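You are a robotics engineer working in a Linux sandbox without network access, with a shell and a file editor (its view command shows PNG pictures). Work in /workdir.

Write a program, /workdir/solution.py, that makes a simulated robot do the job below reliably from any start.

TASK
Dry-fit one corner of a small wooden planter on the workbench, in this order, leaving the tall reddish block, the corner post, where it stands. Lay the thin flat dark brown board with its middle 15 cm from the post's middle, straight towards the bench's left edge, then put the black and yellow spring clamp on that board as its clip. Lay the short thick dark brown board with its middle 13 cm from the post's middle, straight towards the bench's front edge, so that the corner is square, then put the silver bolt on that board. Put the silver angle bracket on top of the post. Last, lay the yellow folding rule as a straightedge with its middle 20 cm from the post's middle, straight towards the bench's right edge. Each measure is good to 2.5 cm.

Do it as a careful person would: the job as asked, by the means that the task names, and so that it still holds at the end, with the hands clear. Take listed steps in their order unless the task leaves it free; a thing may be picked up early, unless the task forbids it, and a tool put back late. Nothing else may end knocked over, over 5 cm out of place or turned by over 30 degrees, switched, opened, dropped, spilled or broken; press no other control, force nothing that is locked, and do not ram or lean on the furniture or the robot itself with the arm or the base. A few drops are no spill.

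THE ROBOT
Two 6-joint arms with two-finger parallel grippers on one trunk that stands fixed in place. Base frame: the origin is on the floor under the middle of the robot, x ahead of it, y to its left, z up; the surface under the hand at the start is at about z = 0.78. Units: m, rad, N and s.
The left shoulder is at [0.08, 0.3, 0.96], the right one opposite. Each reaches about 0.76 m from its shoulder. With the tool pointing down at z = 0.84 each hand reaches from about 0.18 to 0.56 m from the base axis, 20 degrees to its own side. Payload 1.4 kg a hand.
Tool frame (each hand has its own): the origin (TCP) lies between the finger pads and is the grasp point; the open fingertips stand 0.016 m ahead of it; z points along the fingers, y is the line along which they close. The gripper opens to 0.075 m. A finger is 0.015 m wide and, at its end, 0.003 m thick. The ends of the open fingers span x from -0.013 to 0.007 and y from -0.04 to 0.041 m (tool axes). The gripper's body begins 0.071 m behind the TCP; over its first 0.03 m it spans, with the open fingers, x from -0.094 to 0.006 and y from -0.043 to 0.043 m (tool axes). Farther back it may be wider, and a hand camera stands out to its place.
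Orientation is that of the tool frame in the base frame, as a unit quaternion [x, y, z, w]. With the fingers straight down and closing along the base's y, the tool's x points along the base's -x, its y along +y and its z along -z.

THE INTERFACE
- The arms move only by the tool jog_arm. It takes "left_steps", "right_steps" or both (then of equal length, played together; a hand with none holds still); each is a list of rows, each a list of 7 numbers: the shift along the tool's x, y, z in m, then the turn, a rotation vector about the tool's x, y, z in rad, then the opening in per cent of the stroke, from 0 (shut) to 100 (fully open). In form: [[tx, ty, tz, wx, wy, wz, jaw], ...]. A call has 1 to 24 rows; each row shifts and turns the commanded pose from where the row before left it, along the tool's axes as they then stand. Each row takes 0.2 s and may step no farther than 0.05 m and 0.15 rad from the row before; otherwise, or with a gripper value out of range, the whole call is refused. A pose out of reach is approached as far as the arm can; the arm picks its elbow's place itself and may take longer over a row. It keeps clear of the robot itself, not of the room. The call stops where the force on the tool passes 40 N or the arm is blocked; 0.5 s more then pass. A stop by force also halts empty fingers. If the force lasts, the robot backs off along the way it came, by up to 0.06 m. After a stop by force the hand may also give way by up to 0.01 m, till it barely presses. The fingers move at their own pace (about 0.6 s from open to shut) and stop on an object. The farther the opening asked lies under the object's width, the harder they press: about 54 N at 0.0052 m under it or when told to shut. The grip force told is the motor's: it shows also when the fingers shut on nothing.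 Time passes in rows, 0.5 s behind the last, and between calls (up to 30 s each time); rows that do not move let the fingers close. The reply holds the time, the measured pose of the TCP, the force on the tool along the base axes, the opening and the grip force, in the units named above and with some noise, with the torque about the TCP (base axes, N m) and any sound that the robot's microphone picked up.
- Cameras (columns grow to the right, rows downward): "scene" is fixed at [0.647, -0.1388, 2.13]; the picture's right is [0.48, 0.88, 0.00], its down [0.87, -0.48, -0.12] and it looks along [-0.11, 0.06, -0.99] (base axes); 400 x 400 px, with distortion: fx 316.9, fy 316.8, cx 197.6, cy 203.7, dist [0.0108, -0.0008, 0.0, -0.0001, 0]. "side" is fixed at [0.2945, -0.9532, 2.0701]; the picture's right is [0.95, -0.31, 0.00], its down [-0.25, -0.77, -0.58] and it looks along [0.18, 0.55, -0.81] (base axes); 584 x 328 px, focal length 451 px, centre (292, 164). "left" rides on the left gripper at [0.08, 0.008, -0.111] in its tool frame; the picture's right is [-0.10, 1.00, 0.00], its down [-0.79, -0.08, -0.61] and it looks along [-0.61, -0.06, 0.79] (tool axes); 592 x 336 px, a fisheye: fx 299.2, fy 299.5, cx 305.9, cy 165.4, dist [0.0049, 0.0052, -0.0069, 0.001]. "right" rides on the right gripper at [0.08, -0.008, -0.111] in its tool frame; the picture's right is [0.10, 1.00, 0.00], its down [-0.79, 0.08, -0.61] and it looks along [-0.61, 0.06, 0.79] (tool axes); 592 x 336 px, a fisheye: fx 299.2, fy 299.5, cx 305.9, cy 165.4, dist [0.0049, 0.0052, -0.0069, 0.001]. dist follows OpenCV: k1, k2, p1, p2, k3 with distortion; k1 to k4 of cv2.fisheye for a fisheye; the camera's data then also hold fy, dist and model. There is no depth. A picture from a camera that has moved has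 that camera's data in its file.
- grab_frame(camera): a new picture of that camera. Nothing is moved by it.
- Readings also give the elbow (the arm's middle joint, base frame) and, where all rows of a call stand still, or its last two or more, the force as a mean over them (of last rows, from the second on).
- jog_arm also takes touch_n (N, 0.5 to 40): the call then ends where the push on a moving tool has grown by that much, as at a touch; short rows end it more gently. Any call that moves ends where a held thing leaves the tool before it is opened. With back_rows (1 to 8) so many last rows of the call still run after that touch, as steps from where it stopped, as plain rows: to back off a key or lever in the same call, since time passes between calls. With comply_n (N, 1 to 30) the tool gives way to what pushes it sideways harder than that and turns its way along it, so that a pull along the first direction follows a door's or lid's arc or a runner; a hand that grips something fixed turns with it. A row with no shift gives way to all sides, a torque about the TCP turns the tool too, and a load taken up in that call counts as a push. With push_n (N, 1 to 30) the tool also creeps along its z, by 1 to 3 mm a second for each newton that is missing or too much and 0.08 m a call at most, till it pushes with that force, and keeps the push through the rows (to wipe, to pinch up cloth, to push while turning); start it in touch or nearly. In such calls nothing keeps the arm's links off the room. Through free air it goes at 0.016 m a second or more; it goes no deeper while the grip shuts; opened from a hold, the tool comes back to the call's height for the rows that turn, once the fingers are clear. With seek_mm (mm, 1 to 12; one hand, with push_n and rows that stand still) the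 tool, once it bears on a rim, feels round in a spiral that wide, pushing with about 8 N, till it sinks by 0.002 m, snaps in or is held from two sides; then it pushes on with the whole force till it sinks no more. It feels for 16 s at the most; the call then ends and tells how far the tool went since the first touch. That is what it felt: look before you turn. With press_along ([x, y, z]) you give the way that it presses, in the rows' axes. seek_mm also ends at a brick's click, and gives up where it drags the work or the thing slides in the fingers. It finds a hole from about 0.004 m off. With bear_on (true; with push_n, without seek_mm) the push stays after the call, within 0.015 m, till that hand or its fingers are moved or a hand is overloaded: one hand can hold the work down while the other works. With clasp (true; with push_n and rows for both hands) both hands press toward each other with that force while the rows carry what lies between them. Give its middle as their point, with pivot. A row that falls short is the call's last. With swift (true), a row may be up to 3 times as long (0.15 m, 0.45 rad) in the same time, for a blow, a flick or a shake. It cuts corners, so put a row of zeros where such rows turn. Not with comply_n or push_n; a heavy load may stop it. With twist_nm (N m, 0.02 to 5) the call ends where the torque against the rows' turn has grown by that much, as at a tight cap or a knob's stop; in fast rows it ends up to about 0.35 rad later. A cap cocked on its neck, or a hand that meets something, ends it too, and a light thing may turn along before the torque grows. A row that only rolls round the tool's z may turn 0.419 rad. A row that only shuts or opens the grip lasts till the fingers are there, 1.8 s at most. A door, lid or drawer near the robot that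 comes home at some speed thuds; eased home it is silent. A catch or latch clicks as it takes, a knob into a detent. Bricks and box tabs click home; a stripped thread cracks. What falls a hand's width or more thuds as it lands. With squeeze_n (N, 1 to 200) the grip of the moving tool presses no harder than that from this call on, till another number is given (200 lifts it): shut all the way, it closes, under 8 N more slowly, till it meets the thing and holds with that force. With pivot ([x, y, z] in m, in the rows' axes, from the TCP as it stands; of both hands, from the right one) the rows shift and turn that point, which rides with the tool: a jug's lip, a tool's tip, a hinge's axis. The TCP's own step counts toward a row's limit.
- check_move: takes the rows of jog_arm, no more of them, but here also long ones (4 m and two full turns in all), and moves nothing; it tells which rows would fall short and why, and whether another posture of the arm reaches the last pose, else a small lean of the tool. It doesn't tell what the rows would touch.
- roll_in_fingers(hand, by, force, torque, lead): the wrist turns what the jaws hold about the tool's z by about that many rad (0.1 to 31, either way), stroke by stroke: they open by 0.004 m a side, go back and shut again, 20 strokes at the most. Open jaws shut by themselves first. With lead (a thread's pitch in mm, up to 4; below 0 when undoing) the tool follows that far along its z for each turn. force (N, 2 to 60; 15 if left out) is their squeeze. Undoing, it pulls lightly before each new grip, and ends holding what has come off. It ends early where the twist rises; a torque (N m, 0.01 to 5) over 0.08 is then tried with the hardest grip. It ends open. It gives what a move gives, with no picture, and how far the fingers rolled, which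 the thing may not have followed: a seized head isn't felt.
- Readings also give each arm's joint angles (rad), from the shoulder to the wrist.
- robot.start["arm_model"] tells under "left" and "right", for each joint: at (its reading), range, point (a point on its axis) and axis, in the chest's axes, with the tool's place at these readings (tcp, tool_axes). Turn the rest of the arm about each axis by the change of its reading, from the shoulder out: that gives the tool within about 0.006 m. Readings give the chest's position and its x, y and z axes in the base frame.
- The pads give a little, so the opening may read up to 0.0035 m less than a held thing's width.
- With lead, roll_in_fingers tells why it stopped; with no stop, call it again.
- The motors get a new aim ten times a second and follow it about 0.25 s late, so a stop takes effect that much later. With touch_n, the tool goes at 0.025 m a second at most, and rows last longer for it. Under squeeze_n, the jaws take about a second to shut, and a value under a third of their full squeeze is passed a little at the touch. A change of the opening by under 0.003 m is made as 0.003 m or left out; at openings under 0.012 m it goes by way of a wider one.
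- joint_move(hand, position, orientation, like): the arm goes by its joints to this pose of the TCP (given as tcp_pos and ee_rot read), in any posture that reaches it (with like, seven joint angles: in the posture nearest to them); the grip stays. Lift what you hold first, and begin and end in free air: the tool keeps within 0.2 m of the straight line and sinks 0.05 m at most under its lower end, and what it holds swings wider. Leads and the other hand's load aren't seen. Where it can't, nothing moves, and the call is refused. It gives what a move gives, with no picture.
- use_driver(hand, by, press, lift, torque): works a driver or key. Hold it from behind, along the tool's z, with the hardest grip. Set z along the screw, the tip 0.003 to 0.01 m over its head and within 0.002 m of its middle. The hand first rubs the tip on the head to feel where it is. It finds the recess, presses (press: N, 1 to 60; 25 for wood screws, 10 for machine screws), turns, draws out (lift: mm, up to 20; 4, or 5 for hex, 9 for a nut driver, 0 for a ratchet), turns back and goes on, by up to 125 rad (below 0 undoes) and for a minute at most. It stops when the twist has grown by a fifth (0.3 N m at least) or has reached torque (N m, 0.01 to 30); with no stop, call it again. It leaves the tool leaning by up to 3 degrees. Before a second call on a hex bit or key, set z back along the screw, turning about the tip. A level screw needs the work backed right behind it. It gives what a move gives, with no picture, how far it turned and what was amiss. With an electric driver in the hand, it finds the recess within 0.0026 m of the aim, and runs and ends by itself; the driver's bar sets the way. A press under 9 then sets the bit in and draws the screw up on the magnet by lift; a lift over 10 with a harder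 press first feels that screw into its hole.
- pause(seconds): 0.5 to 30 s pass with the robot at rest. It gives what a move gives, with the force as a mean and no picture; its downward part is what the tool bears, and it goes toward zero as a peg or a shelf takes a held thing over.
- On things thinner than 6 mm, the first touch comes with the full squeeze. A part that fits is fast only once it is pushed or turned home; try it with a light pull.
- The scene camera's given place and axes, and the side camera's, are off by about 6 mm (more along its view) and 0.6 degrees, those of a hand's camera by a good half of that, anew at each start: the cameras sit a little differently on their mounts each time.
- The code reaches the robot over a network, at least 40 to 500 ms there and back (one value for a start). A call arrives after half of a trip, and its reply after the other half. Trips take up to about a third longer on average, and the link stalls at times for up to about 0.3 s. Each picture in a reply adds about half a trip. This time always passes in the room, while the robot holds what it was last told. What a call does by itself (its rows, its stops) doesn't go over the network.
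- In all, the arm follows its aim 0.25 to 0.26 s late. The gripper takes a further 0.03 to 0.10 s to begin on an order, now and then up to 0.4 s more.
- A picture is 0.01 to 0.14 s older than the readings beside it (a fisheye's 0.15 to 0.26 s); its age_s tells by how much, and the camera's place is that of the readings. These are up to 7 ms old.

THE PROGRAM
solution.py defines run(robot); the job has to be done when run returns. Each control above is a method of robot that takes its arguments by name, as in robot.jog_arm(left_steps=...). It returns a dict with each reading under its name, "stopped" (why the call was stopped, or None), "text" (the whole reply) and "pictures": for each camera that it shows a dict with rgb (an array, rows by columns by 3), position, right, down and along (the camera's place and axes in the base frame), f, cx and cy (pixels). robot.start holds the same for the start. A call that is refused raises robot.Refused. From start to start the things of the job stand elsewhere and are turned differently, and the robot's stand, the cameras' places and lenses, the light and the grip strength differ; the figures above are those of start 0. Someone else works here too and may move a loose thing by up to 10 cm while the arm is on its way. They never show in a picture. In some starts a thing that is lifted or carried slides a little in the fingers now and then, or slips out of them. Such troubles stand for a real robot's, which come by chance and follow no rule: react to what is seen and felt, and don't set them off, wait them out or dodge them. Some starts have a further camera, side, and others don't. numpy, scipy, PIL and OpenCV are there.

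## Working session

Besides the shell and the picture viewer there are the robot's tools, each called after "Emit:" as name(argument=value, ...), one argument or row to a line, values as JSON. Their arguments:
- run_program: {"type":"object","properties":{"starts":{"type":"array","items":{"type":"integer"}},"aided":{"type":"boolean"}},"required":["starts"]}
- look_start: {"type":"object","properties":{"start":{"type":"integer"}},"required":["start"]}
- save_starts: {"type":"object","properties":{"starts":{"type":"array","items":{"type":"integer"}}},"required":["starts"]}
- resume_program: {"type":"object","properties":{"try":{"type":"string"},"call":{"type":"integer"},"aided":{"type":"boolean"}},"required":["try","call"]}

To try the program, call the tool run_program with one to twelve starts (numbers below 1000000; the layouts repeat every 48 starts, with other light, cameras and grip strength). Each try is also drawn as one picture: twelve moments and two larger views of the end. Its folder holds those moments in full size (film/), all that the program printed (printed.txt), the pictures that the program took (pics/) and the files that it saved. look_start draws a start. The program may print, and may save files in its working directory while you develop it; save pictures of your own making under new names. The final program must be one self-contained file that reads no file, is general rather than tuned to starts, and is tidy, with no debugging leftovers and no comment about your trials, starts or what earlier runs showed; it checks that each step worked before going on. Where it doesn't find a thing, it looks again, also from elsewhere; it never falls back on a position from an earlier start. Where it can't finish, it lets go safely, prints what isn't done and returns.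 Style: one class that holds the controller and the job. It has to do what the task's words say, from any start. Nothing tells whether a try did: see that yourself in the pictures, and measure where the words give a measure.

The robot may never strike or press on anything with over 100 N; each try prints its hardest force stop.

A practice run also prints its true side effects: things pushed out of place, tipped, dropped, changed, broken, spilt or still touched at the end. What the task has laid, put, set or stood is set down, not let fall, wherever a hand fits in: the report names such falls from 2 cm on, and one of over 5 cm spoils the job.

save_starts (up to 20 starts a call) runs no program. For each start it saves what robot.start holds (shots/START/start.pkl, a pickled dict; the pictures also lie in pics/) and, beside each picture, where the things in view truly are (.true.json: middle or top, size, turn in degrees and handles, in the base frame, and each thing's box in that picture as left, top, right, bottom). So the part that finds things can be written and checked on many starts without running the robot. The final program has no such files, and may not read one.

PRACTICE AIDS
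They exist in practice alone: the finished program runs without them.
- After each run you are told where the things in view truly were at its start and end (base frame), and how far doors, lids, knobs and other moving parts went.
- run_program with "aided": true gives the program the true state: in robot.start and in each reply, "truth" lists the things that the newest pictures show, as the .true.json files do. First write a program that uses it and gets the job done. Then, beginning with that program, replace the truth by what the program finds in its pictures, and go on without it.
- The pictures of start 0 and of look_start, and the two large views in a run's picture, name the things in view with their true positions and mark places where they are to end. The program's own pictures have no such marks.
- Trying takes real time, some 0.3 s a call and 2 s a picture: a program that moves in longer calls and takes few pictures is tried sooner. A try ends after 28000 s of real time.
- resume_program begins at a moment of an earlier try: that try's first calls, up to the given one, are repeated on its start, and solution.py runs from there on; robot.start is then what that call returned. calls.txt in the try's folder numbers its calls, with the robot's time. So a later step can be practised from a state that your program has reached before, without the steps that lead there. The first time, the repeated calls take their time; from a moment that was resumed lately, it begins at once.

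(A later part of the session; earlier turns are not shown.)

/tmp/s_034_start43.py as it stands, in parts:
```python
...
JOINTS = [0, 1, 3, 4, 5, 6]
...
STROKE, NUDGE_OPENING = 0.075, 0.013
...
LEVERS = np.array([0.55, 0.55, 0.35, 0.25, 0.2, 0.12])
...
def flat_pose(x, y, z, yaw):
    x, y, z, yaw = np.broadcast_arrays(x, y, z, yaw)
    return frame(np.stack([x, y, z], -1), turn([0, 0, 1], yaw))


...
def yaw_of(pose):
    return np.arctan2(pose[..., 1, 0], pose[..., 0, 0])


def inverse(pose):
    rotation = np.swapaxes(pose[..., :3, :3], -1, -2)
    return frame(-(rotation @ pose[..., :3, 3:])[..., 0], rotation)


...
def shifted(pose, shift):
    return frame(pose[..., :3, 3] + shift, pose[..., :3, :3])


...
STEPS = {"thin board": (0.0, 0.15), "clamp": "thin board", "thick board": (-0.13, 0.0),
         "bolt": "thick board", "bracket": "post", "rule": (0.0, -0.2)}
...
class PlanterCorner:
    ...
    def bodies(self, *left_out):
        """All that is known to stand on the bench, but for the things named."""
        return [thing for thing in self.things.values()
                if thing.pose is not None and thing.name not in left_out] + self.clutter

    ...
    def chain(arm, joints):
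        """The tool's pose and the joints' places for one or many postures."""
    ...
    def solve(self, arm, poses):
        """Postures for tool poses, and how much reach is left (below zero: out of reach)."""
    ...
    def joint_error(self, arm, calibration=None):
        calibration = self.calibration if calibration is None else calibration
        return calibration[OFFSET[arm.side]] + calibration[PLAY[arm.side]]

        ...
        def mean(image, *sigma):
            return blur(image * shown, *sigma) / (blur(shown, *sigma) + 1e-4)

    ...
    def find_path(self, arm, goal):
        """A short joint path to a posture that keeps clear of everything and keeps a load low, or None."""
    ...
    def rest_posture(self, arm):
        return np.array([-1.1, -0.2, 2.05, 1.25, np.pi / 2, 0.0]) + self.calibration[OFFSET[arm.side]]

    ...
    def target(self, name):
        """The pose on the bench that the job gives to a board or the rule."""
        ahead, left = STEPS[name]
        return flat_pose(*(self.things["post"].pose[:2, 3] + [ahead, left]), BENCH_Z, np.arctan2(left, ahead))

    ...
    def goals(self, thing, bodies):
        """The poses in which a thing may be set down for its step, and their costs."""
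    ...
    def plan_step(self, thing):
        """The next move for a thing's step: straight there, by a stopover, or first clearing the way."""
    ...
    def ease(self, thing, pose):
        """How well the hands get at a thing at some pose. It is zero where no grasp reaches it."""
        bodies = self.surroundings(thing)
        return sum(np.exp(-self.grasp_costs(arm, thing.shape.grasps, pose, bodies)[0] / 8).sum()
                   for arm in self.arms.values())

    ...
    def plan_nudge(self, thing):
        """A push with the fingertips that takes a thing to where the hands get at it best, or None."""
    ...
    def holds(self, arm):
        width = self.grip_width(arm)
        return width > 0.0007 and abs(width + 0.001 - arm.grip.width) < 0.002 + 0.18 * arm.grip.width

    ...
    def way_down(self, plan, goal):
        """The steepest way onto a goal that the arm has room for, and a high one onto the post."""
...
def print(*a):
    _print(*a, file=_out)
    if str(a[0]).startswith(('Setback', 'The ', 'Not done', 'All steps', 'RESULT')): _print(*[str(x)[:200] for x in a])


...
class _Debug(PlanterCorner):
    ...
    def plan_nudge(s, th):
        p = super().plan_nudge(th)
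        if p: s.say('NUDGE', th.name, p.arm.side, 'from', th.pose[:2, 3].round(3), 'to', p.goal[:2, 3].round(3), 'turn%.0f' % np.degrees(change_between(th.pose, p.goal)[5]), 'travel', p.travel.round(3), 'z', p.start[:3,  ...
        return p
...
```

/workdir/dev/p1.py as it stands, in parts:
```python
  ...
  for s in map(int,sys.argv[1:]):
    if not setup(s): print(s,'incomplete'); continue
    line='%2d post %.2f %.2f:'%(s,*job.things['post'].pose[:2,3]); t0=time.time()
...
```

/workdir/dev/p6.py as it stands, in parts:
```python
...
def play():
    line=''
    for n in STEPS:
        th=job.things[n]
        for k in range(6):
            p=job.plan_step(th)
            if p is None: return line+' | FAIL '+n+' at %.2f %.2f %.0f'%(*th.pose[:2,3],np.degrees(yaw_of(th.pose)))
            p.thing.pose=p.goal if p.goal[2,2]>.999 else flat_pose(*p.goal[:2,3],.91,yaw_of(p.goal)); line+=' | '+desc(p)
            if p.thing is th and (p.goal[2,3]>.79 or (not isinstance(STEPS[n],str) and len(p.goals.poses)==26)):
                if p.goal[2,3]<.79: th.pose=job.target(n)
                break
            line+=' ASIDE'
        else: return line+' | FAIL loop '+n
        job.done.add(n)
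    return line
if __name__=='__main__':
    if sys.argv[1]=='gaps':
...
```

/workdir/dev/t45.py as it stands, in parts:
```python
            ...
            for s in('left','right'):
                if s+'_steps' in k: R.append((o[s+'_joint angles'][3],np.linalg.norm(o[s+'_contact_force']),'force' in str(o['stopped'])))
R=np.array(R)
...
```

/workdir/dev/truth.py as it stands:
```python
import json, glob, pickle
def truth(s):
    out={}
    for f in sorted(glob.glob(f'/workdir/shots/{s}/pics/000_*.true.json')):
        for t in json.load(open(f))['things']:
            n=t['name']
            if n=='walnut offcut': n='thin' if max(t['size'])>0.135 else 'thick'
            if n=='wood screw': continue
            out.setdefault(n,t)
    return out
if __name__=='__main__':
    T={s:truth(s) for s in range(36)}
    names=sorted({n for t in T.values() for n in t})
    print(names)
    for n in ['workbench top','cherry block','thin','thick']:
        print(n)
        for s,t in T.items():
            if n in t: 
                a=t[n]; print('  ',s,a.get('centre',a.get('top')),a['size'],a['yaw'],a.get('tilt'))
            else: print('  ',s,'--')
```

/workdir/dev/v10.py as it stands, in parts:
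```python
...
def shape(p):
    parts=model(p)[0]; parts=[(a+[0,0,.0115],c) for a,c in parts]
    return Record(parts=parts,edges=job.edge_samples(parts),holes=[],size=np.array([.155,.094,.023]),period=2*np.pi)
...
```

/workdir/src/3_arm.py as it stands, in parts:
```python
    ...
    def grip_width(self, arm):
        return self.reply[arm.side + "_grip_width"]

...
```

```bash
cd /workdir/dev && cat > w1.py <<'E'
# all travel paths of the whole job, offline. usage: w1.py s <starts> | w1.py a b (synthetic)
from p1 import *
import p6, q9
def put_at(arm,q): job.reply=dict(job.reply); a=np.zeros(7); a[JOINTS]=q-job.joint_error(arm); job.reply[arm.side+'_joint angles']=a
S=[]
def go(arm,goal,tag):
    t0=time.time(); p=job.find_path(arm,goal); note=''
    if p is None: note=' NOWAY(%s)'%tag; S.append((1,0,0,0,0,time.time()-t0))
    else:
        fine=np.vstack([np.linspace(a,b,20) for a,b in zip(p,p[1:])]); P=job.chain(arm,fine)[0][:,:3,3]
        length=np.linalg.norm(np.diff(fine,axis=0)*LEVERS,axis=1).sum(); direct=np.linalg.norm((p[0]-p[-1])*LEVERS)
        stretched=np.linalg.norm(np.diff(fine,axis=0)*LEVERS,axis=1)[fine[1:,2]<.6].sum(); high=(P[:,2].max()-P[[0,-1],2].max())*bool(arm.held)
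        S.append((0,length/direct,stretched,high,len(p),time.time()-t0))
        if stretched>.06 or high>.08 or length>direct+.25: note=' %s(x%.1f str%.0f hi%.0f)'%(tag,length/direct,stretched*1e3,high*1e3)
    put_at(arm,goal); return note
def play():
    line=''
    for a in job.arms.values(): a.held=None; a.opening=STROKE; put_at(a,job.rest_posture(a))
    for n in STEPS:
        th=job.things[n]
        for k in range(8):
            p=job.plan_step(th)
            if p is None:
                q=None if job.ease(th,th.pose) else job.plan_nudge(th)
                if q is None: return line+' FAIL '+n
                th.pose=q.goal; line+=' NUDGE'; continue
            t,arm=p.thing,p.arm; g=t.shape.grasps; nm=t.name[:5]; arm.opening=g.openings[p.grasp]; arm.grip=Record(opening=arm.opening,load=inverse(g.holds[p.grasp]))
            job.reply[arm.side+'_grip_width']=arm.opening
            line+=go(arm,job.solve(arm,shifted(t.pose@g.poses[p.grasp],p.entry))[0],'to '+nm)
            arm.held=t; arm.opening=0; job.reply[arm.side+'_grip_width']=g.widths[p.grasp]
            goal=shifted(p.goal@inverse(arm.grip.load),[0,0,-.002]); w=job.way_down(p,goal)+[0,0,.002]
            line+=go(arm,job.solve(arm,shifted(goal,w))[0],'carry '+nm)
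            arm.held=None; arm.opening=arm.grip.opening; put_at(arm,job.solve(arm,shifted(goal,p.exit+[0,0,.002]))[0])
            t.pose=p.goal if p.goal[2,2]>.999 else flat_pose(*p.goal[:2,3],.91,yaw_of(p.goal))
            line+=go(arm,job.rest_posture(arm),'from '+nm)
            if t is th and (p.goal[2,3]>.79 or (not isinstance(STEPS[n],str) and len(p.goals.poses)==26)):
                if p.goal[2,3]<.79:
                    i=round((job.target(n)[0,3]-p.goal[0,3])/.01)
                    if i>1:
                        lane=job.lane(th,job.bodies(n)); arm=lane.arm; arm.opening=STROKE
                        line+=go(arm,job.solve(arm,shifted(lane.tools[i+2],[0,0,.05]))[0],'to push '+nm)
                        th.pose=job.target(n); put_at(arm,job.solve(arm,shifted(lane.tools[0],[-.03,0,.05]))[0])
                        line+=go(arm,job.rest_posture(arm),'from push '+nm)
                    th.pose=job.target(n)
                break
        else: return line+' FAIL loop '+n
        job.done.add(n)
    return line
if __name__=='__main__':
    if sys.argv[1]=='s': todo=[(s,setup) for s in map(int,sys.argv[2:])]
    else: todo=[(s,p6.make if sys.argv[1]=='n' else q9.make) for s in range(int(sys.argv[2]),int(sys.argv[3]))]
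    for s,make in todo:
        if make(s) is False: print(s,'incomplete'); continue
        job.random=np.random.default_rng(s); line=play()
        if line: print(s,'%.2f'%job.things['post'].pose[0,3],line,flush=True)
    S=np.array(S); ok=S[S[:,0]==0]
    print('paths',len(S),'none',int(S[:,0].sum()),'ratio %.3f'%ok[:,1].mean(),'stretched>60mm',(ok[:,2]>.06).sum(),'high>8cm',(ok[:,3]>.08).sum(),'mean high %.1f'%(ok[:,3].mean()*1e3),'time %.2f max %.1f'%(S[:,5].mean(),S[:,5].max()))
E
cp -r ../src /tmp/src_v2; (OMP_NUM_THREADS=1 timeout 560 python w1.py s $(seq 0 22) > /tmp/w_old_a.txt 2>&1 &); OMP_NUM_THREADS=1 timeout 560 python w1.py s $(seq 23 44) > /tmp/w_old_b.txt 2>&1; sleep 20; cat /tmp/w_old_a.txt /tmp/w_old_b.txt
```

```text
2 0.53  carry bolt(x1.6 str0 hi17)
4 0.60  carry bolt(x1.7 str0 hi19)
5 0.57  carry thin (x1.8 str32 hi130) to brack(x1.0 str62 hi0) carry brack(x1.4 str334 hi3)
6 0.57  carry bolt(x1.6 str0 hi44)
8 0.71  carry brack(x1.1 str72 hi8)
9 0.58  carry bolt(x1.9 str0 hi5)
11 0.53  carry thin (x1.7 str0 hi71)
15 0.55  carry bolt(x2.2 str0 hi6)
16 0.66  carry clamp(x1.1 str0 hi81)
17 0.46  carry thick(x1.4 str0 hi10)
18 0.58  carry brack(x1.9 str0 hi24)
21 0.60  carry bolt(x1.7 str0 hi5)
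22 0.53  carry bolt(x1.9 str0 hi30)
paths 580 none 0 ratio 1.051 stretched>60mm 3 high>8cm 2 mean high 3.1 time 0.06 max 0.9
23 0.54  carry thin (x1.7 str0 hi140)
24 0.56  carry bolt(x1.7 str0 hi22)
25 0.62  carry bolt(x1.5 str0 hi42)
26 0.51  carry thin (x1.6 str0 hi47)
27 0.54  carry thin (x1.8 str0 hi25) carry brack(x1.6 str252 hi34)
29 0.51  carry thin (x1.8 str0 hi47) from brack(x1.3 str23 hi0)
39 0.49  carry bolt(x1.6 str0 hi19)
41 0.76  carry brack(x1.6 str280 hi0)
43 0.59  carry thin (x1.8 str338 hi115) from thin (x1.0 str169 hi0)
paths 543 none 0 ratio 1.055 stretched>60mm 4 high>8cm 2 mean high 3.5 time 0.07 max 4.6
```

```bash
cd /workdir; ls; ls src dev; wc -l src/*; cat src/6_path.py
```

```text
__pycache__
bak1
bak2
bak3
bak4_drag
bak5
bak6
dev
pics
runs
shots
solution.py
solution_v1.py
solution_v2.py
src
start0
view
dev:
b0.py
b1.py
b2.py
b3.py
b4.py
b5.py
b6.py
b7.py
b8.py
b9.py
build.sh
cam.py
col1.py
collect.py
dbg.py
e1.py
ed.py
explore1.py
explore2.py
explore3.py
fall.py
fing.py
fit1.py
force.py
fp.py
fp2.py
h1.py
h2.py
hybrid.py
jl.py
kin.py
kin0.py
lag.py
logger.py
m1.py
m2.py
montage.py
or1.py
ov1.py
ov2.py
ov3.py
ov4.py
p1.py
p10.py
p11.py
p12.py
p13.py
p14.py
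p15.py
p2.py
p3.py
p4.py
p5.py
p6.py
p7.py
p8.py
p9.py
park.py
q1.py
q10.py
q11.py
q12.py
q13.py
q14.py
q2.py
q3.py
q4.py
q5.py
q6.py
q7.py
q8.py
q9.py
r1.py
r3.txt
r7.txt
reg.py
reg_7.pkl
replay.py
rp.py
s1.py
s2.py
s3.py
s4.py
s5.py
s6.py
s7.py
sc.py
slides.py
t2.py
t3.py
t43.py
t44.py
t45.py
truth.py
v1.py
v10.py
v11.py
v12.py
v2.py
v3.py
v4.py
v5.py
v6.py
v7.py
v8.py
v9.py
w1.py

src:
1_head.py
2_shapes.py
3_arm.py
4_cam.py
5_find.py
6_path.py
7_plan.py
8_job.py
   139 src/1_head.py
   256 src/2_shapes.py
   168 src/3_arm.py
   241 src/4_cam.py
   219 src/5_find.py
   112 src/6_path.py
   258 src/7_plan.py
   346 src/8_job.py
  1739 total
    # ------------------------------------------------------------------ paths

    def room_around(self, arm, postures, bodies):
        """For each posture, the gap between the arm with its load and all around it. The post gets a wider berth."""
        points, radii = self.arm_spheres(arm, postures, max(arm.opening, self.grip_width(arm)))
        if arm.held:
            load = carry(self.chain(arm, postures)[0] @ arm.grip.load, arm.held.shape.skin)
            points, radii = np.concatenate([points, load], 1), np.r_[radii, np.zeros(load.shape[1])]
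        beside = max(self.bench[1][1], 0.65) if self.bench else 0.65
        return np.min([self.clearance(points, bodies + [self.trunk], radii),
                       0.65 * self.clearance(points, [body for body in bodies if body.name == "post"], radii),
                       (points[..., 2] - radii).min(1) - BENCH_Z, beside - (np.abs(points[..., 1]) + radii).max(1)], 0)

    def waypoints(self, arm, ends, spread):
        """Random postures round the way between two postures."""
        shares = self.random.uniform(-0.3, 1.3, (900, 1))
        poses = self.chain(arm, ends[0] + shares.clip(0, 1) * (ends[1] - ends[0]))[0]
        way = np.diff(self.chain(arm, ends)[0][:, :3, 3], axis=0)
        shifts = way * ((shares + self.random.normal(0, 0.3, (900, 3))).clip(0, 1) - shares.clip(0, 1))
        shifts += self.random.uniform([-0.07, -0.05, 0], [0.02, 0.05, 0.2], (900, 3)) * [spread, spread, 1]
        postures, reach = self.solve(arm, shifted(poses, shifts * self.random.uniform(0.1, 1.2, (900, 1))))
        postures[:, 3:] += self.random.normal(0, 0.12 * spread ** 2, (900, 3)) * (reach[:, None] < 0.002)
        postures[:, 2:4] = np.clip(postures[:, 2:4], [0.45, -1.35], [2.9, 1.35])
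        return postures[(self.joint_room(arm, postures) > 0.03) & (np.abs(postures[:, 4] - np.pi / 2) < 1.25)]

    @staticmethod
    def thinned(nodes, more, count):
        """Some postures, followed by those of some more that best fill the gaps between them."""
        gaps = np.linalg.norm((more[:, None] - nodes) * LEVERS, axis=2).min(1)
        for _ in range(min(count, len(more))):
            nodes = np.vstack([nodes, more[gaps.argmax()]])
            gaps = np.minimum(gaps, np.linalg.norm((more - nodes[-1]) * LEVERS, axis=1))
        return nodes

    def find_path(self, arm, goal):
        """A short joint path to a posture that keeps clear of everything and keeps a load low, or None."""
        bodies = self.bodies(arm.held.name if arm.held else None)
        nodes = ends = np.array([self.posture(arm), goal])
        end_places = self.chain(arm, ends)[0][:, :3, 3]
        end_gaps = np.minimum(self.room_around(arm, ends, bodies), 0.02) - 0.004

        def clear(postures):
            places = self.chain(arm, postures)[0][:, None, :3, 3]
            wanted = (end_gaps + 0.2 * np.linalg.norm(places - end_places, axis=2)).min(1)
            return self.room_around(arm, postures, bodies) >= np.minimum(wanted, 0.03)

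        @cache
        def joined(a, b):
            count = int(np.abs((nodes[b] - nodes[a]) * LEVERS).max() / 0.012) + 3
            return clear(np.linspace(nodes[a], nodes[b], count)).all()

        if joined(0, 1):
            return list(ends)
        for spread in (1.0, 2.0, 3.0):
            more = np.vstack([ends, self.waypoints(arm, ends, spread)])
            nodes = self.thinned(nodes, more[clear(more)], 160)
            heights = (self.chain(arm, nodes)[0][:, 2, 3] - end_places[:, 2].max()).clip(0) * bool(arm.held)
            lengths = np.linalg.norm((nodes[:, None] - nodes) * LEVERS, axis=2) + 0.002
            neighbours = lengths <= np.sort(lengths)[:, :16].max(1)
            neighbours[:2] = True
            lengths = lengths ** 1.4 * (1 + 15 * (heights[:, None] + heights)) * (neighbours | neighbours.T)
            for _ in range(400):
                before, route = dijkstra(lengths, indices=0, return_predecessors=True)[1], [1]
                if before[1] < 0:
                    break
                while route[0] != 0:
                    route.insert(0, before[route[0]])
                blocked = [pair for pair in zip(route, route[1:]) if not joined(*pair)]
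                if not blocked:
                    path = [0]
                    while path[-1] != 1:
                        path.append(next(node for node in reversed(route) if joined(path[-1], node)))
                    return list(nodes[path])
                for a, b in blocked:
                    lengths[a, b] = lengths[b, a] = 0
        return None

    def travel(self, arm, goal):
        """Take an arm to a posture, round whatever is in the way."""
        path = self.find_path(arm, goal)
        if path is None:
            raise Setback(f"no free way for the {arm.side} arm")
        self.follow({arm.side: path}, 0.025 if arm.held else 0.035)

    def rest_posture(self, arm):
        return np.array([-1.1, -0.2, 2.05, 1.25, np.pi / 2, 0.0]) + self.calibration[OFFSET[arm.side]]

    def park(self, arm):
        """Fold an arm aside, out of the overhead camera's way. Empty fingers open as it sets out again."""
        if np.abs(self.posture(arm) - self.rest_posture(arm)).max() > 0.1:
            self.travel(arm, self.rest_posture(arm))
        if not arm.held:
            arm.opening = STROKE

    def visit(self, arm, goal):
        """Take an arm to a posture over the bench, with the other one out of its way."""
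        self.park(next(other for other in self.arms.values() if other is not arm))
        self.travel(arm, goal)

    def viewpoints(self, arm, target, bodies):
        """Free postures in which an arm's camera has a point in plain view, the best first."""
        yaw, tilt, span, aside = block(np.radians(np.arange(-160, 161, 16)), np.radians(np.arange(-24, 43, 11)),
                                       (0.2, 0.24, 0.29), (-0.5, 0, 0.5)).T
        axes, gaze = tool_axes(yaw, tilt), unit(np.c_[0.15 * np.abs(aside) - 0.45, aside, 0 * yaw + 0.89])
        eyes = target - np.einsum("nij,nj->ni", axes, gaze) * span[:, None]
        postures, reach = self.solve(arm, frame(eyes - axes @ arm.camera[:3, 3], axes))
        sight = target + np.linspace(0.15, 1, 18)[:, None] * (eyes - target)[:, None]
        free = ((reach > 0.006) & (self.clearance(sight, bodies) > 0.015)
                & (self.room_around(arm, postures, self.bodies()) > 0.03))
        order = np.argsort(2 * tilt ** 2 + 4 * span + 0.1 * np.abs(postures[:, 5]) + 2 * np.abs(aside))
        return postures[order[free[order]]], eyes[order[free[order]]]
```

```bash
cd /workdir; cat src/8_job.py
```

```text
    # ------------------------------------------------------------------ looking around

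    @staticmethod
    def adopt(thing, found, sure, fair=0.2):
        """Believe a fit, and count it as checked from a score on. Without a fair fit the thing is lost."""
        if found and found.score > fair:
            thing.pose, thing.shape, thing.checked = found.pose, found.shape, found.score > sure
        else:
            thing.pose, thing.checked = None, False

    @staticmethod
    def lose(thing):
        thing.misses.append(thing.pose)
        thing.pose, thing.checked, thing.upset = None, False, thing.touched or thing.looks > 2

    def track(self, thing, view):
        """Find a thing in an overhead view. A known pose stands unless the view has changed and shows a better one."""
        known = thing.pose is not None and (thing.checked or thing.name in SEATS)
        if known:
            change = view.tones - self.scene.tones
            change = sample(change, self.project(view, carry(thing.pose, thing.shape.skin))) - np.median(change, (0, 1))
            (score,), (sight,) = self.outline_match(view, self.visible_part(view, thing, thing.pose),
                                                    thing.shape, thing.pose[None], 0.002)
            if np.abs(change).mean() < 0.03 or sight < 0.2:
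                return
        found = self.search(thing, [view])
        if not known or max(found.score - 0.15 if found else 0, 0.12) > score:
            small = thing.name in SEATS
            self.adopt(thing, found, np.inf if small else 0.5, 0.2 if small or thing.touched else 0.4)

    def survey(self):
        """Fold the arms aside and read the things, the clutter and the map from above."""
        for arm in self.arms.values():
            self.attempt(self.park, arm)
        first, second = (self.robot.grab_frame(camera="scene")["pictures"]["scene"] for _ in range(2))
        view = self.make_view(first, self.overhead)
        view.rgb = (view.rgb + second["rgb"]) / 2
        for arm in self.arms.values():
            self.hide_arm(view, arm)
        if self.bench is None:
            self.find_bench(view)
        self.add_colours(view)
        for thing in self.things.values():
            self.track(thing, view)
        self.find_clutter(view)
        grey, shown = self.bench_texture(view, np.s_[:, :])
        self.scene, self.map = view, Record(grey=grey, shown=shown)

    def sweep(self, scatter, close_views=()):
        """Look over the bench with both hands, for the calibration and for all things in doubt."""
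        views = []
        for arm, lookout in product(self.arms.values(), LOOKOUTS):
            x, y, z, yaw, tilt = lookout + scatter * self.random.normal(0, [0.02, 0.04, 0.0, 0.4, 0.1])
            posture, reach = self.solve(arm, frame([x, y * arm.sign, z], tool_axes(yaw * arm.sign, tilt)))
            free = reach > 0.003 and self.room_around(arm, posture[None], self.bodies())[0] > 0.03
            if free and self.attempt(self.visit, arm, posture):
                views.append(self.look(arm))
        views = [self.scene, *close_views] + [view for view in views if view.registered]
        for thing in self.things.values():
            if not thing.checked:
                self.adopt(thing, self.search(thing, views), np.inf if thing.touched else 0.85 * PROOF[thing.name])
            elif thing.name == "post":
                self.adopt(thing, self.fit(thing, thing.shape, thing.pose, views, 0.009), 0.33)

    def anchor_map(self):
        """Correct the overhead camera's pose by what the arms have found, so that the map lies in the base frame."""
        error = self.calibration[:4].copy()
        self.overhead = self.as_mapped(self.overhead, -error)
        self.bench = tuple(corner - error[:2] for corner in self.bench)
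        for body in self.bodies():
            body.pose = self.as_mapped(body.pose, -error)
        self.doubt -= self.doubt[:, :4] @ np.linalg.solve(self.doubt[:4, :4], self.doubt[:4])
        self.calibration[:4] = self.doubt[:4] = self.doubt[:, :4] = 0

    def inspect(self, thing):
        """Make sure of a thing's pose with a hand's camera, from several sides if need be, or else look for it."""
        target, views, tried = thing.pose[:3, 3] + [0, 0, thing.shape.size[2] / 2], [], []
        blinds = [body for body in self.bodies(thing.name) if body.name != STEPS[thing.name]]
        for arm in sorted(self.arms.values(), key=lambda arm: np.linalg.norm(self.tool_pose(arm)[:3, 3] - target)):
            for posture, eye in zip(*self.viewpoints(arm, target, blinds)):
                if len(views) > 2 or len(tried) > 5 or any(np.linalg.norm(eye - other) < 0.08 for other in tried):
                    continue
                tried.append(eye)
                if self.attempt(self.visit, arm, posture):
                    views.append(self.look(arm))
                    found = self.best_fit(thing, [thing.pose], views)
                    share = 1.2 - 0.13 * len(views) - 0.04 * min(self.times_missed(thing, thing.pose), 2)
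                    tipped = found and found.shape is not thing.shapes[0]
                    if found and found.score > PROOF[thing.name] * (share + 0.15 * tipped):
                        thing.looks = 0
                        self.adopt(thing, found, 0.0)
                        return
        print(f"The {thing.name} isn't where it seemed to be.")
        self.lose(thing)
        self.survey()
        self.sweep(1.0, views)

    # ------------------------------------------------------------------ handling

    def approach(self, arm, goal, way_in):
        """Take a hand to a pose in free air before a goal, and look from there."""
        self.visit(arm, self.solve(arm, shifted(goal, way_in))[0])
        return self.look(arm)

    def enter(self, arm, goal, way_in):
        """Go gently from free air to a goal. Returns how far short of it the tool is held up."""
        arm.way_out = shifted(goal, way_in)
        self.settle(arm, arm.way_out)
        return self.settle(arm, goal, 0.006)

    def withdraw(self, arm):
        """Go back to free air, if the hand is at a goal."""
        goal, arm.way_out = arm.way_out, None
        if goal is not None and self.glide(arm, goal, 0.01) > 0.007:
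            self.glide(arm, goal, 0.01)

    def holds(self, arm):
        width = self.grip_width(arm)
        return width > 0.0007 and abs(width + 0.001 - arm.grip.width) < 0.002 + 0.18 * arm.grip.width

    def pick(self, plan):
        """Look at a thing from just before it, grip it, check the grip by its width, and lift it."""
        arm, thing, grasps = plan.arm, plan.thing, plan.thing.shape.grasps
        grasp, arm.opening = grasps.poses[plan.grasp], grasps.openings[plan.grasp]
        arm.grip = Record(choice=plan.grasp, width=grasps.widths[plan.grasp], opening=arm.opening)
        view = self.approach(arm, thing.pose @ grasp, plan.entry)
        found = self.fit(thing, thing.shape, thing.pose, [view], 0.009, firmness=8.0)
        if found.sight > 0.25:
            if found.score < PROOF[thing.name] * (0.62 if thing.checked else 0.85):
                self.lose(thing)
                raise Setback(f"the {thing.name} isn't before the fingers")
            self.reconcile(arm, view, thing, found)
        goal, upset = thing.pose @ grasp, thing.upset
        thing.touched, thing.upset, thing.checked = True, True, False
        if self.enter(arm, goal, plan.entry) < 0.008:
            miss = (inverse(goal) @ self.tool_pose(arm))[:3, 3] * [1, 0, 1]
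            self.set_fingers(arm, 0.0)
            if self.holds(arm):
                arm.held, arm.grip.load = thing, inverse(grasps.holds[plan.grasp] @ frame(miss))
                thing.upset, thing.stuck, thing.misses = upset, False, []
                self.withdraw(arm)
                return
            if self.grip_width(arm) < 0.001:
                self.lose(thing)
        grasps.costs += 3 * (np.abs(grasps.poses - grasp).max((1, 2)) < 0.25)
        raise Setback(f"the fingers didn't get hold of the {thing.name}")

    def way_down(self, plan, goal):
        """The steepest way onto a goal that the arm has room for, and a high one onto the post."""
        on_post = plan.goal[2, 3] > BENCH_Z + 0.1
        shares, heights = block((0, 0.5, 1), (0.05, 0.04, 0.03) if on_post else (0.035, 0.028)).T
        ways = np.c_[np.outer(shares, plan.exit[:2]), heights]
        costs = 4 * shares - 150 * heights + self.pose_cost(
            plan.arm, shifted(goal, ways), np.full(len(ways), plan.arm.grip.opening), self.surroundings(plan.arm.held))
        return ways[costs.argmin()] if np.isfinite(costs.min()) else plan.exit

    def put(self, plan, leeway=0.03):
        """Set a load down. It may have slid in the fingers, so it may land early by some leeway."""
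        arm, thing = plan.arm, plan.arm.held
        goal = shifted(plan.goal @ inverse(arm.grip.load), [0, 0, -0.002])
        way_in = self.way_down(plan, goal) + [0, 0, 0.002]
        self.approach(arm, goal, way_in)
        if not self.holds(arm):
            raise Setback(f"the {thing.name} has slipped out of the fingers")
        if self.enter(arm, goal, way_in) > leeway:
            raise Setback(f"something is in the way of the {thing.name}")
        arm.way_out = shifted(goal, plan.exit + [0, 0, 0.002])
        self.release(arm)

    def release(self, arm):
        """Stop bearing on what is held, open the fingers and draw back."""
        self.glide(arm, self.tool_pose(arm))
        pose, thing, arm.held = self.tool_pose(arm) @ arm.grip.load, arm.held, None
        thing.pose = flat_pose(*pose[:2, 3], self.floor_under(thing, pose[:3, 3]), yaw_of(pose))
        self.set_fingers(arm, arm.grip.opening)
        self.withdraw(arm)

    def slide(self, arm, thing, start, travel, way_in):
        """Bring the fingertips down behind a thing, push it some way, and draw back."""
        thing.checked, thing.touched = False, True
        self.approach(arm, start, way_in)
        if self.enter(arm, start, way_in) > 0.008:
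            raise Setback(f"the fingers don't get behind the {thing.name}")
        for share in np.linspace(0, 1, int(np.linalg.norm(travel) / 0.031) + 2)[1:]:
            goal = shifted(start, share * travel)
            arm.way_out = shifted(goal, way_in - 0.03 * unit(travel))
            (self.glide if share < 1 else self.settle)(arm, goal, 0.008)
            if np.linalg.norm((goal - self.tool_pose(arm))[:2, 3]) > 0.0085:
                raise Setback(f"the {thing.name} doesn't slide")
        self.glide(arm, shifted(goal, [0, 0, 0.004] - 0.012 * unit(travel)))
        self.withdraw(arm)

    def push(self, thing):
        """Push a plank that lies square before its target out to it with both fingertips. False if it can't be."""
        lane = self.lane(thing, self.bodies(thing.name))
        (back, aside), askew = self.misplacement(thing)
        index = round(-back / 0.01)
        if not 0 < index < len(lane.poses) or np.isinf(lane.pushing[index]) or abs(aside) > 0.011 or askew > 0.2:
            return False
        start, end = shifted(lane.tools[[index + 2, 0]], [0, aside, 0])
        lane.arm.opening = STROKE
        self.slide(lane.arm, thing, start, (end - start)[:3, 3], np.array([0, 0, 0.05]))
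        thing.pose = self.target(thing.name)
        return True

    def nudge(self, thing):
        """Slide a thing that no grasp reaches to a better place on the bench."""
        stranded = thing.pose[2, 3] < BENCH_Z + 0.005 and not self.ease(thing, thing.pose)
        plan, thing.checked = self.plan_nudge(thing) if stranded else None, False
        if plan is None:
            raise Setback(f"no way was found to move the {thing.name}")
        plan.arm.opening, thing.upset = NUDGE_OPENING, True
        self.slide(plan.arm, thing, plan.start, plan.travel, plan.entry)
        thing.pose = plan.goal

    # ------------------------------------------------------------------ setbacks

    def attempt(self, move, *arguments):
        """Make a move and tell whether it worked. If it didn't, leave the hands empty and in free air."""
        try:
            move(*arguments)
            return True
        except Setback as setback:
            print(f"Setback: {setback}")
        for unload in (self.set_aside, self.set_aside, self.lower, self.lower):
            with suppress(Setback):
                self.recover(unload)
                break
        return False

    def recover(self, unload):
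        """Note what has slipped, open empty fingers, back out, and unload what is still held."""
        self.reply = self.robot.pause(seconds=1.0)
        for arm in self.arms.values():
            if arm.held and not self.holds(arm):
                arm.held.pose, arm.held.upset, arm.held.fallen, arm.held = None, True, True, None
                if arm.way_out is None:
                    arm.way_out = shifted(self.tool_pose(arm), [-0.01, 0, 0.03])
            if not arm.held and not arm.opening:
                self.set_fingers(arm, arm.grip.opening)
            self.withdraw(arm)
            if arm.held:
                unload(arm)

    def set_aside(self, arm):
        """Put what a hand holds on a free spot."""
        thing, grasps = arm.held, arm.held.shape.grasps
        costs = np.where(np.arange(len(grasps.costs)) == arm.grip.choice, 0, np.inf)
        plan = self.best_setting(arm, grasps, costs, self.free_spots(thing), self.surroundings(thing))
        if plan is None:
            raise Setback(f"there is no place for the {thing.name}")
        self.put(plan, np.inf)

    def lower(self, arm):
        """Lower what a hand holds till it rests on something, and let go."""
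        tool = self.tool_pose(arm)
        height = carry(tool @ arm.grip.load, arm.held.shape.skin)[:, 2].min() - BENCH_Z
        with suppress(Setback):
            for share in np.linspace(0, 1, int(abs(height) / 0.015) + 2)[1:]:
                if self.glide(arm, shifted(tool, [0, 0, -share * height]), 0.006) > 0.008:
                    break
        arm.way_out = tool
        self.release(arm)

    # ------------------------------------------------------------------ the job

    def misplacement(self, thing):
        """A plank's offset from its target, and by how much it is turned from it."""
        target = self.target(thing.name)
        return (thing.pose - target)[:2, 3], abs((yaw_of(thing.pose) - yaw_of(target) + np.pi / 2) % np.pi - np.pi / 2)

    def in_place(self, thing):
        """Whether a thing's step holds. What was passed or is hard to correct isn't moved again for a trifle."""
        base = self.things[STEPS[thing.name] if thing.name in SEATS else "post"]
        if thing.pose is None or base.pose is None or thing.fallen:
            return False
        if thing.name in SEATS:
            seat = carry(inverse(base.pose) @ thing.pose, [(*SEATS[thing.name], 0)])[0]
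            return thing.checked and seat[2] > 0.01 and (np.abs(seat[:2]) < base.shape.size[:2] / 2 - 0.008).all()
        offset, askew = self.misplacement(thing)
        slack = 1.7 if thing.stuck else 1.5 if thing.name in self.done or thing.moves > 3 else 1.0
        return np.linalg.norm(offset) < 0.014 * slack and askew < 0.14 * slack

    def next_step(self):
        return next((name for name in STEPS if name not in self.done), None)

    def settle_doubts(self):
        """Look for what is lost and look closely at what is unsure, a few times at the most."""
        for thing in self.things.values():
            while (thing.pose is None or thing.name in SEATS and not thing.checked) and thing.looks < 8:
                thing.looks += 1
                if thing.pose is None:
                    thing.upset = thing.touched or thing.looks > 2
                    self.sweep(1.0)
                else:
                    self.inspect(thing)

    def work_on(self, thing):
        """Make the next move for a thing's step. What has fallen is taken up again, wherever it lies."""
        fallen, thing.fallen = thing.fallen, False
        if not fallen and thing.name not in SEATS and self.push(thing):
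            return
        plan = self.plan_step(thing)
        if plan:
            self.pick(plan)
            self.put(plan)
            if plan.thing.name in SEATS:
                self.inspect(plan.thing)
        elif thing.stuck:
            self.nudge(thing)
        else:
            thing.stuck = True
            self.inspect(thing)

    def prepare(self):
        """Fold the arms, map the bench and calibrate the arms against the map."""
        paths = {}
        for side, arm in self.arms.items():
            self.find_seat(arm, self.robot.start["pictures"][side])
            raised = self.solve(arm, shifted(self.tool_pose(arm), [-0.03, 0, 0.07]))[0]
            paths[side] = [self.posture(arm), raised, self.rest_posture(arm)]
        self.attempt(self.follow, paths)
        self.survey()
        self.sweep(0.0)
        self.anchor_map()

    def run(self):
        """Measure the bench, work on the first step that doesn't hold, and so on till all of them do."""
        self.prepare()
        while True:
            self.survey()
            self.settle_doubts()
            self.done = {name for name in STEPS if self.in_place(self.things[name])}
            thing = self.things.get(self.next_step())
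            if thing is None or thing.pose is None or self.things["post"].pose is None or thing.moves > 11:
                break
            thing.moves += 1
            self.attempt(self.work_on, thing)
        for arm in self.arms.values():
            self.attempt(self.park, arm)
        left = [name for name in STEPS if name not in self.done]
        print("Not done: " + ", ".join(left) + "." if left else "All steps are done and measured.")


def run(robot):
    PlanterCorner(robot).run()
```

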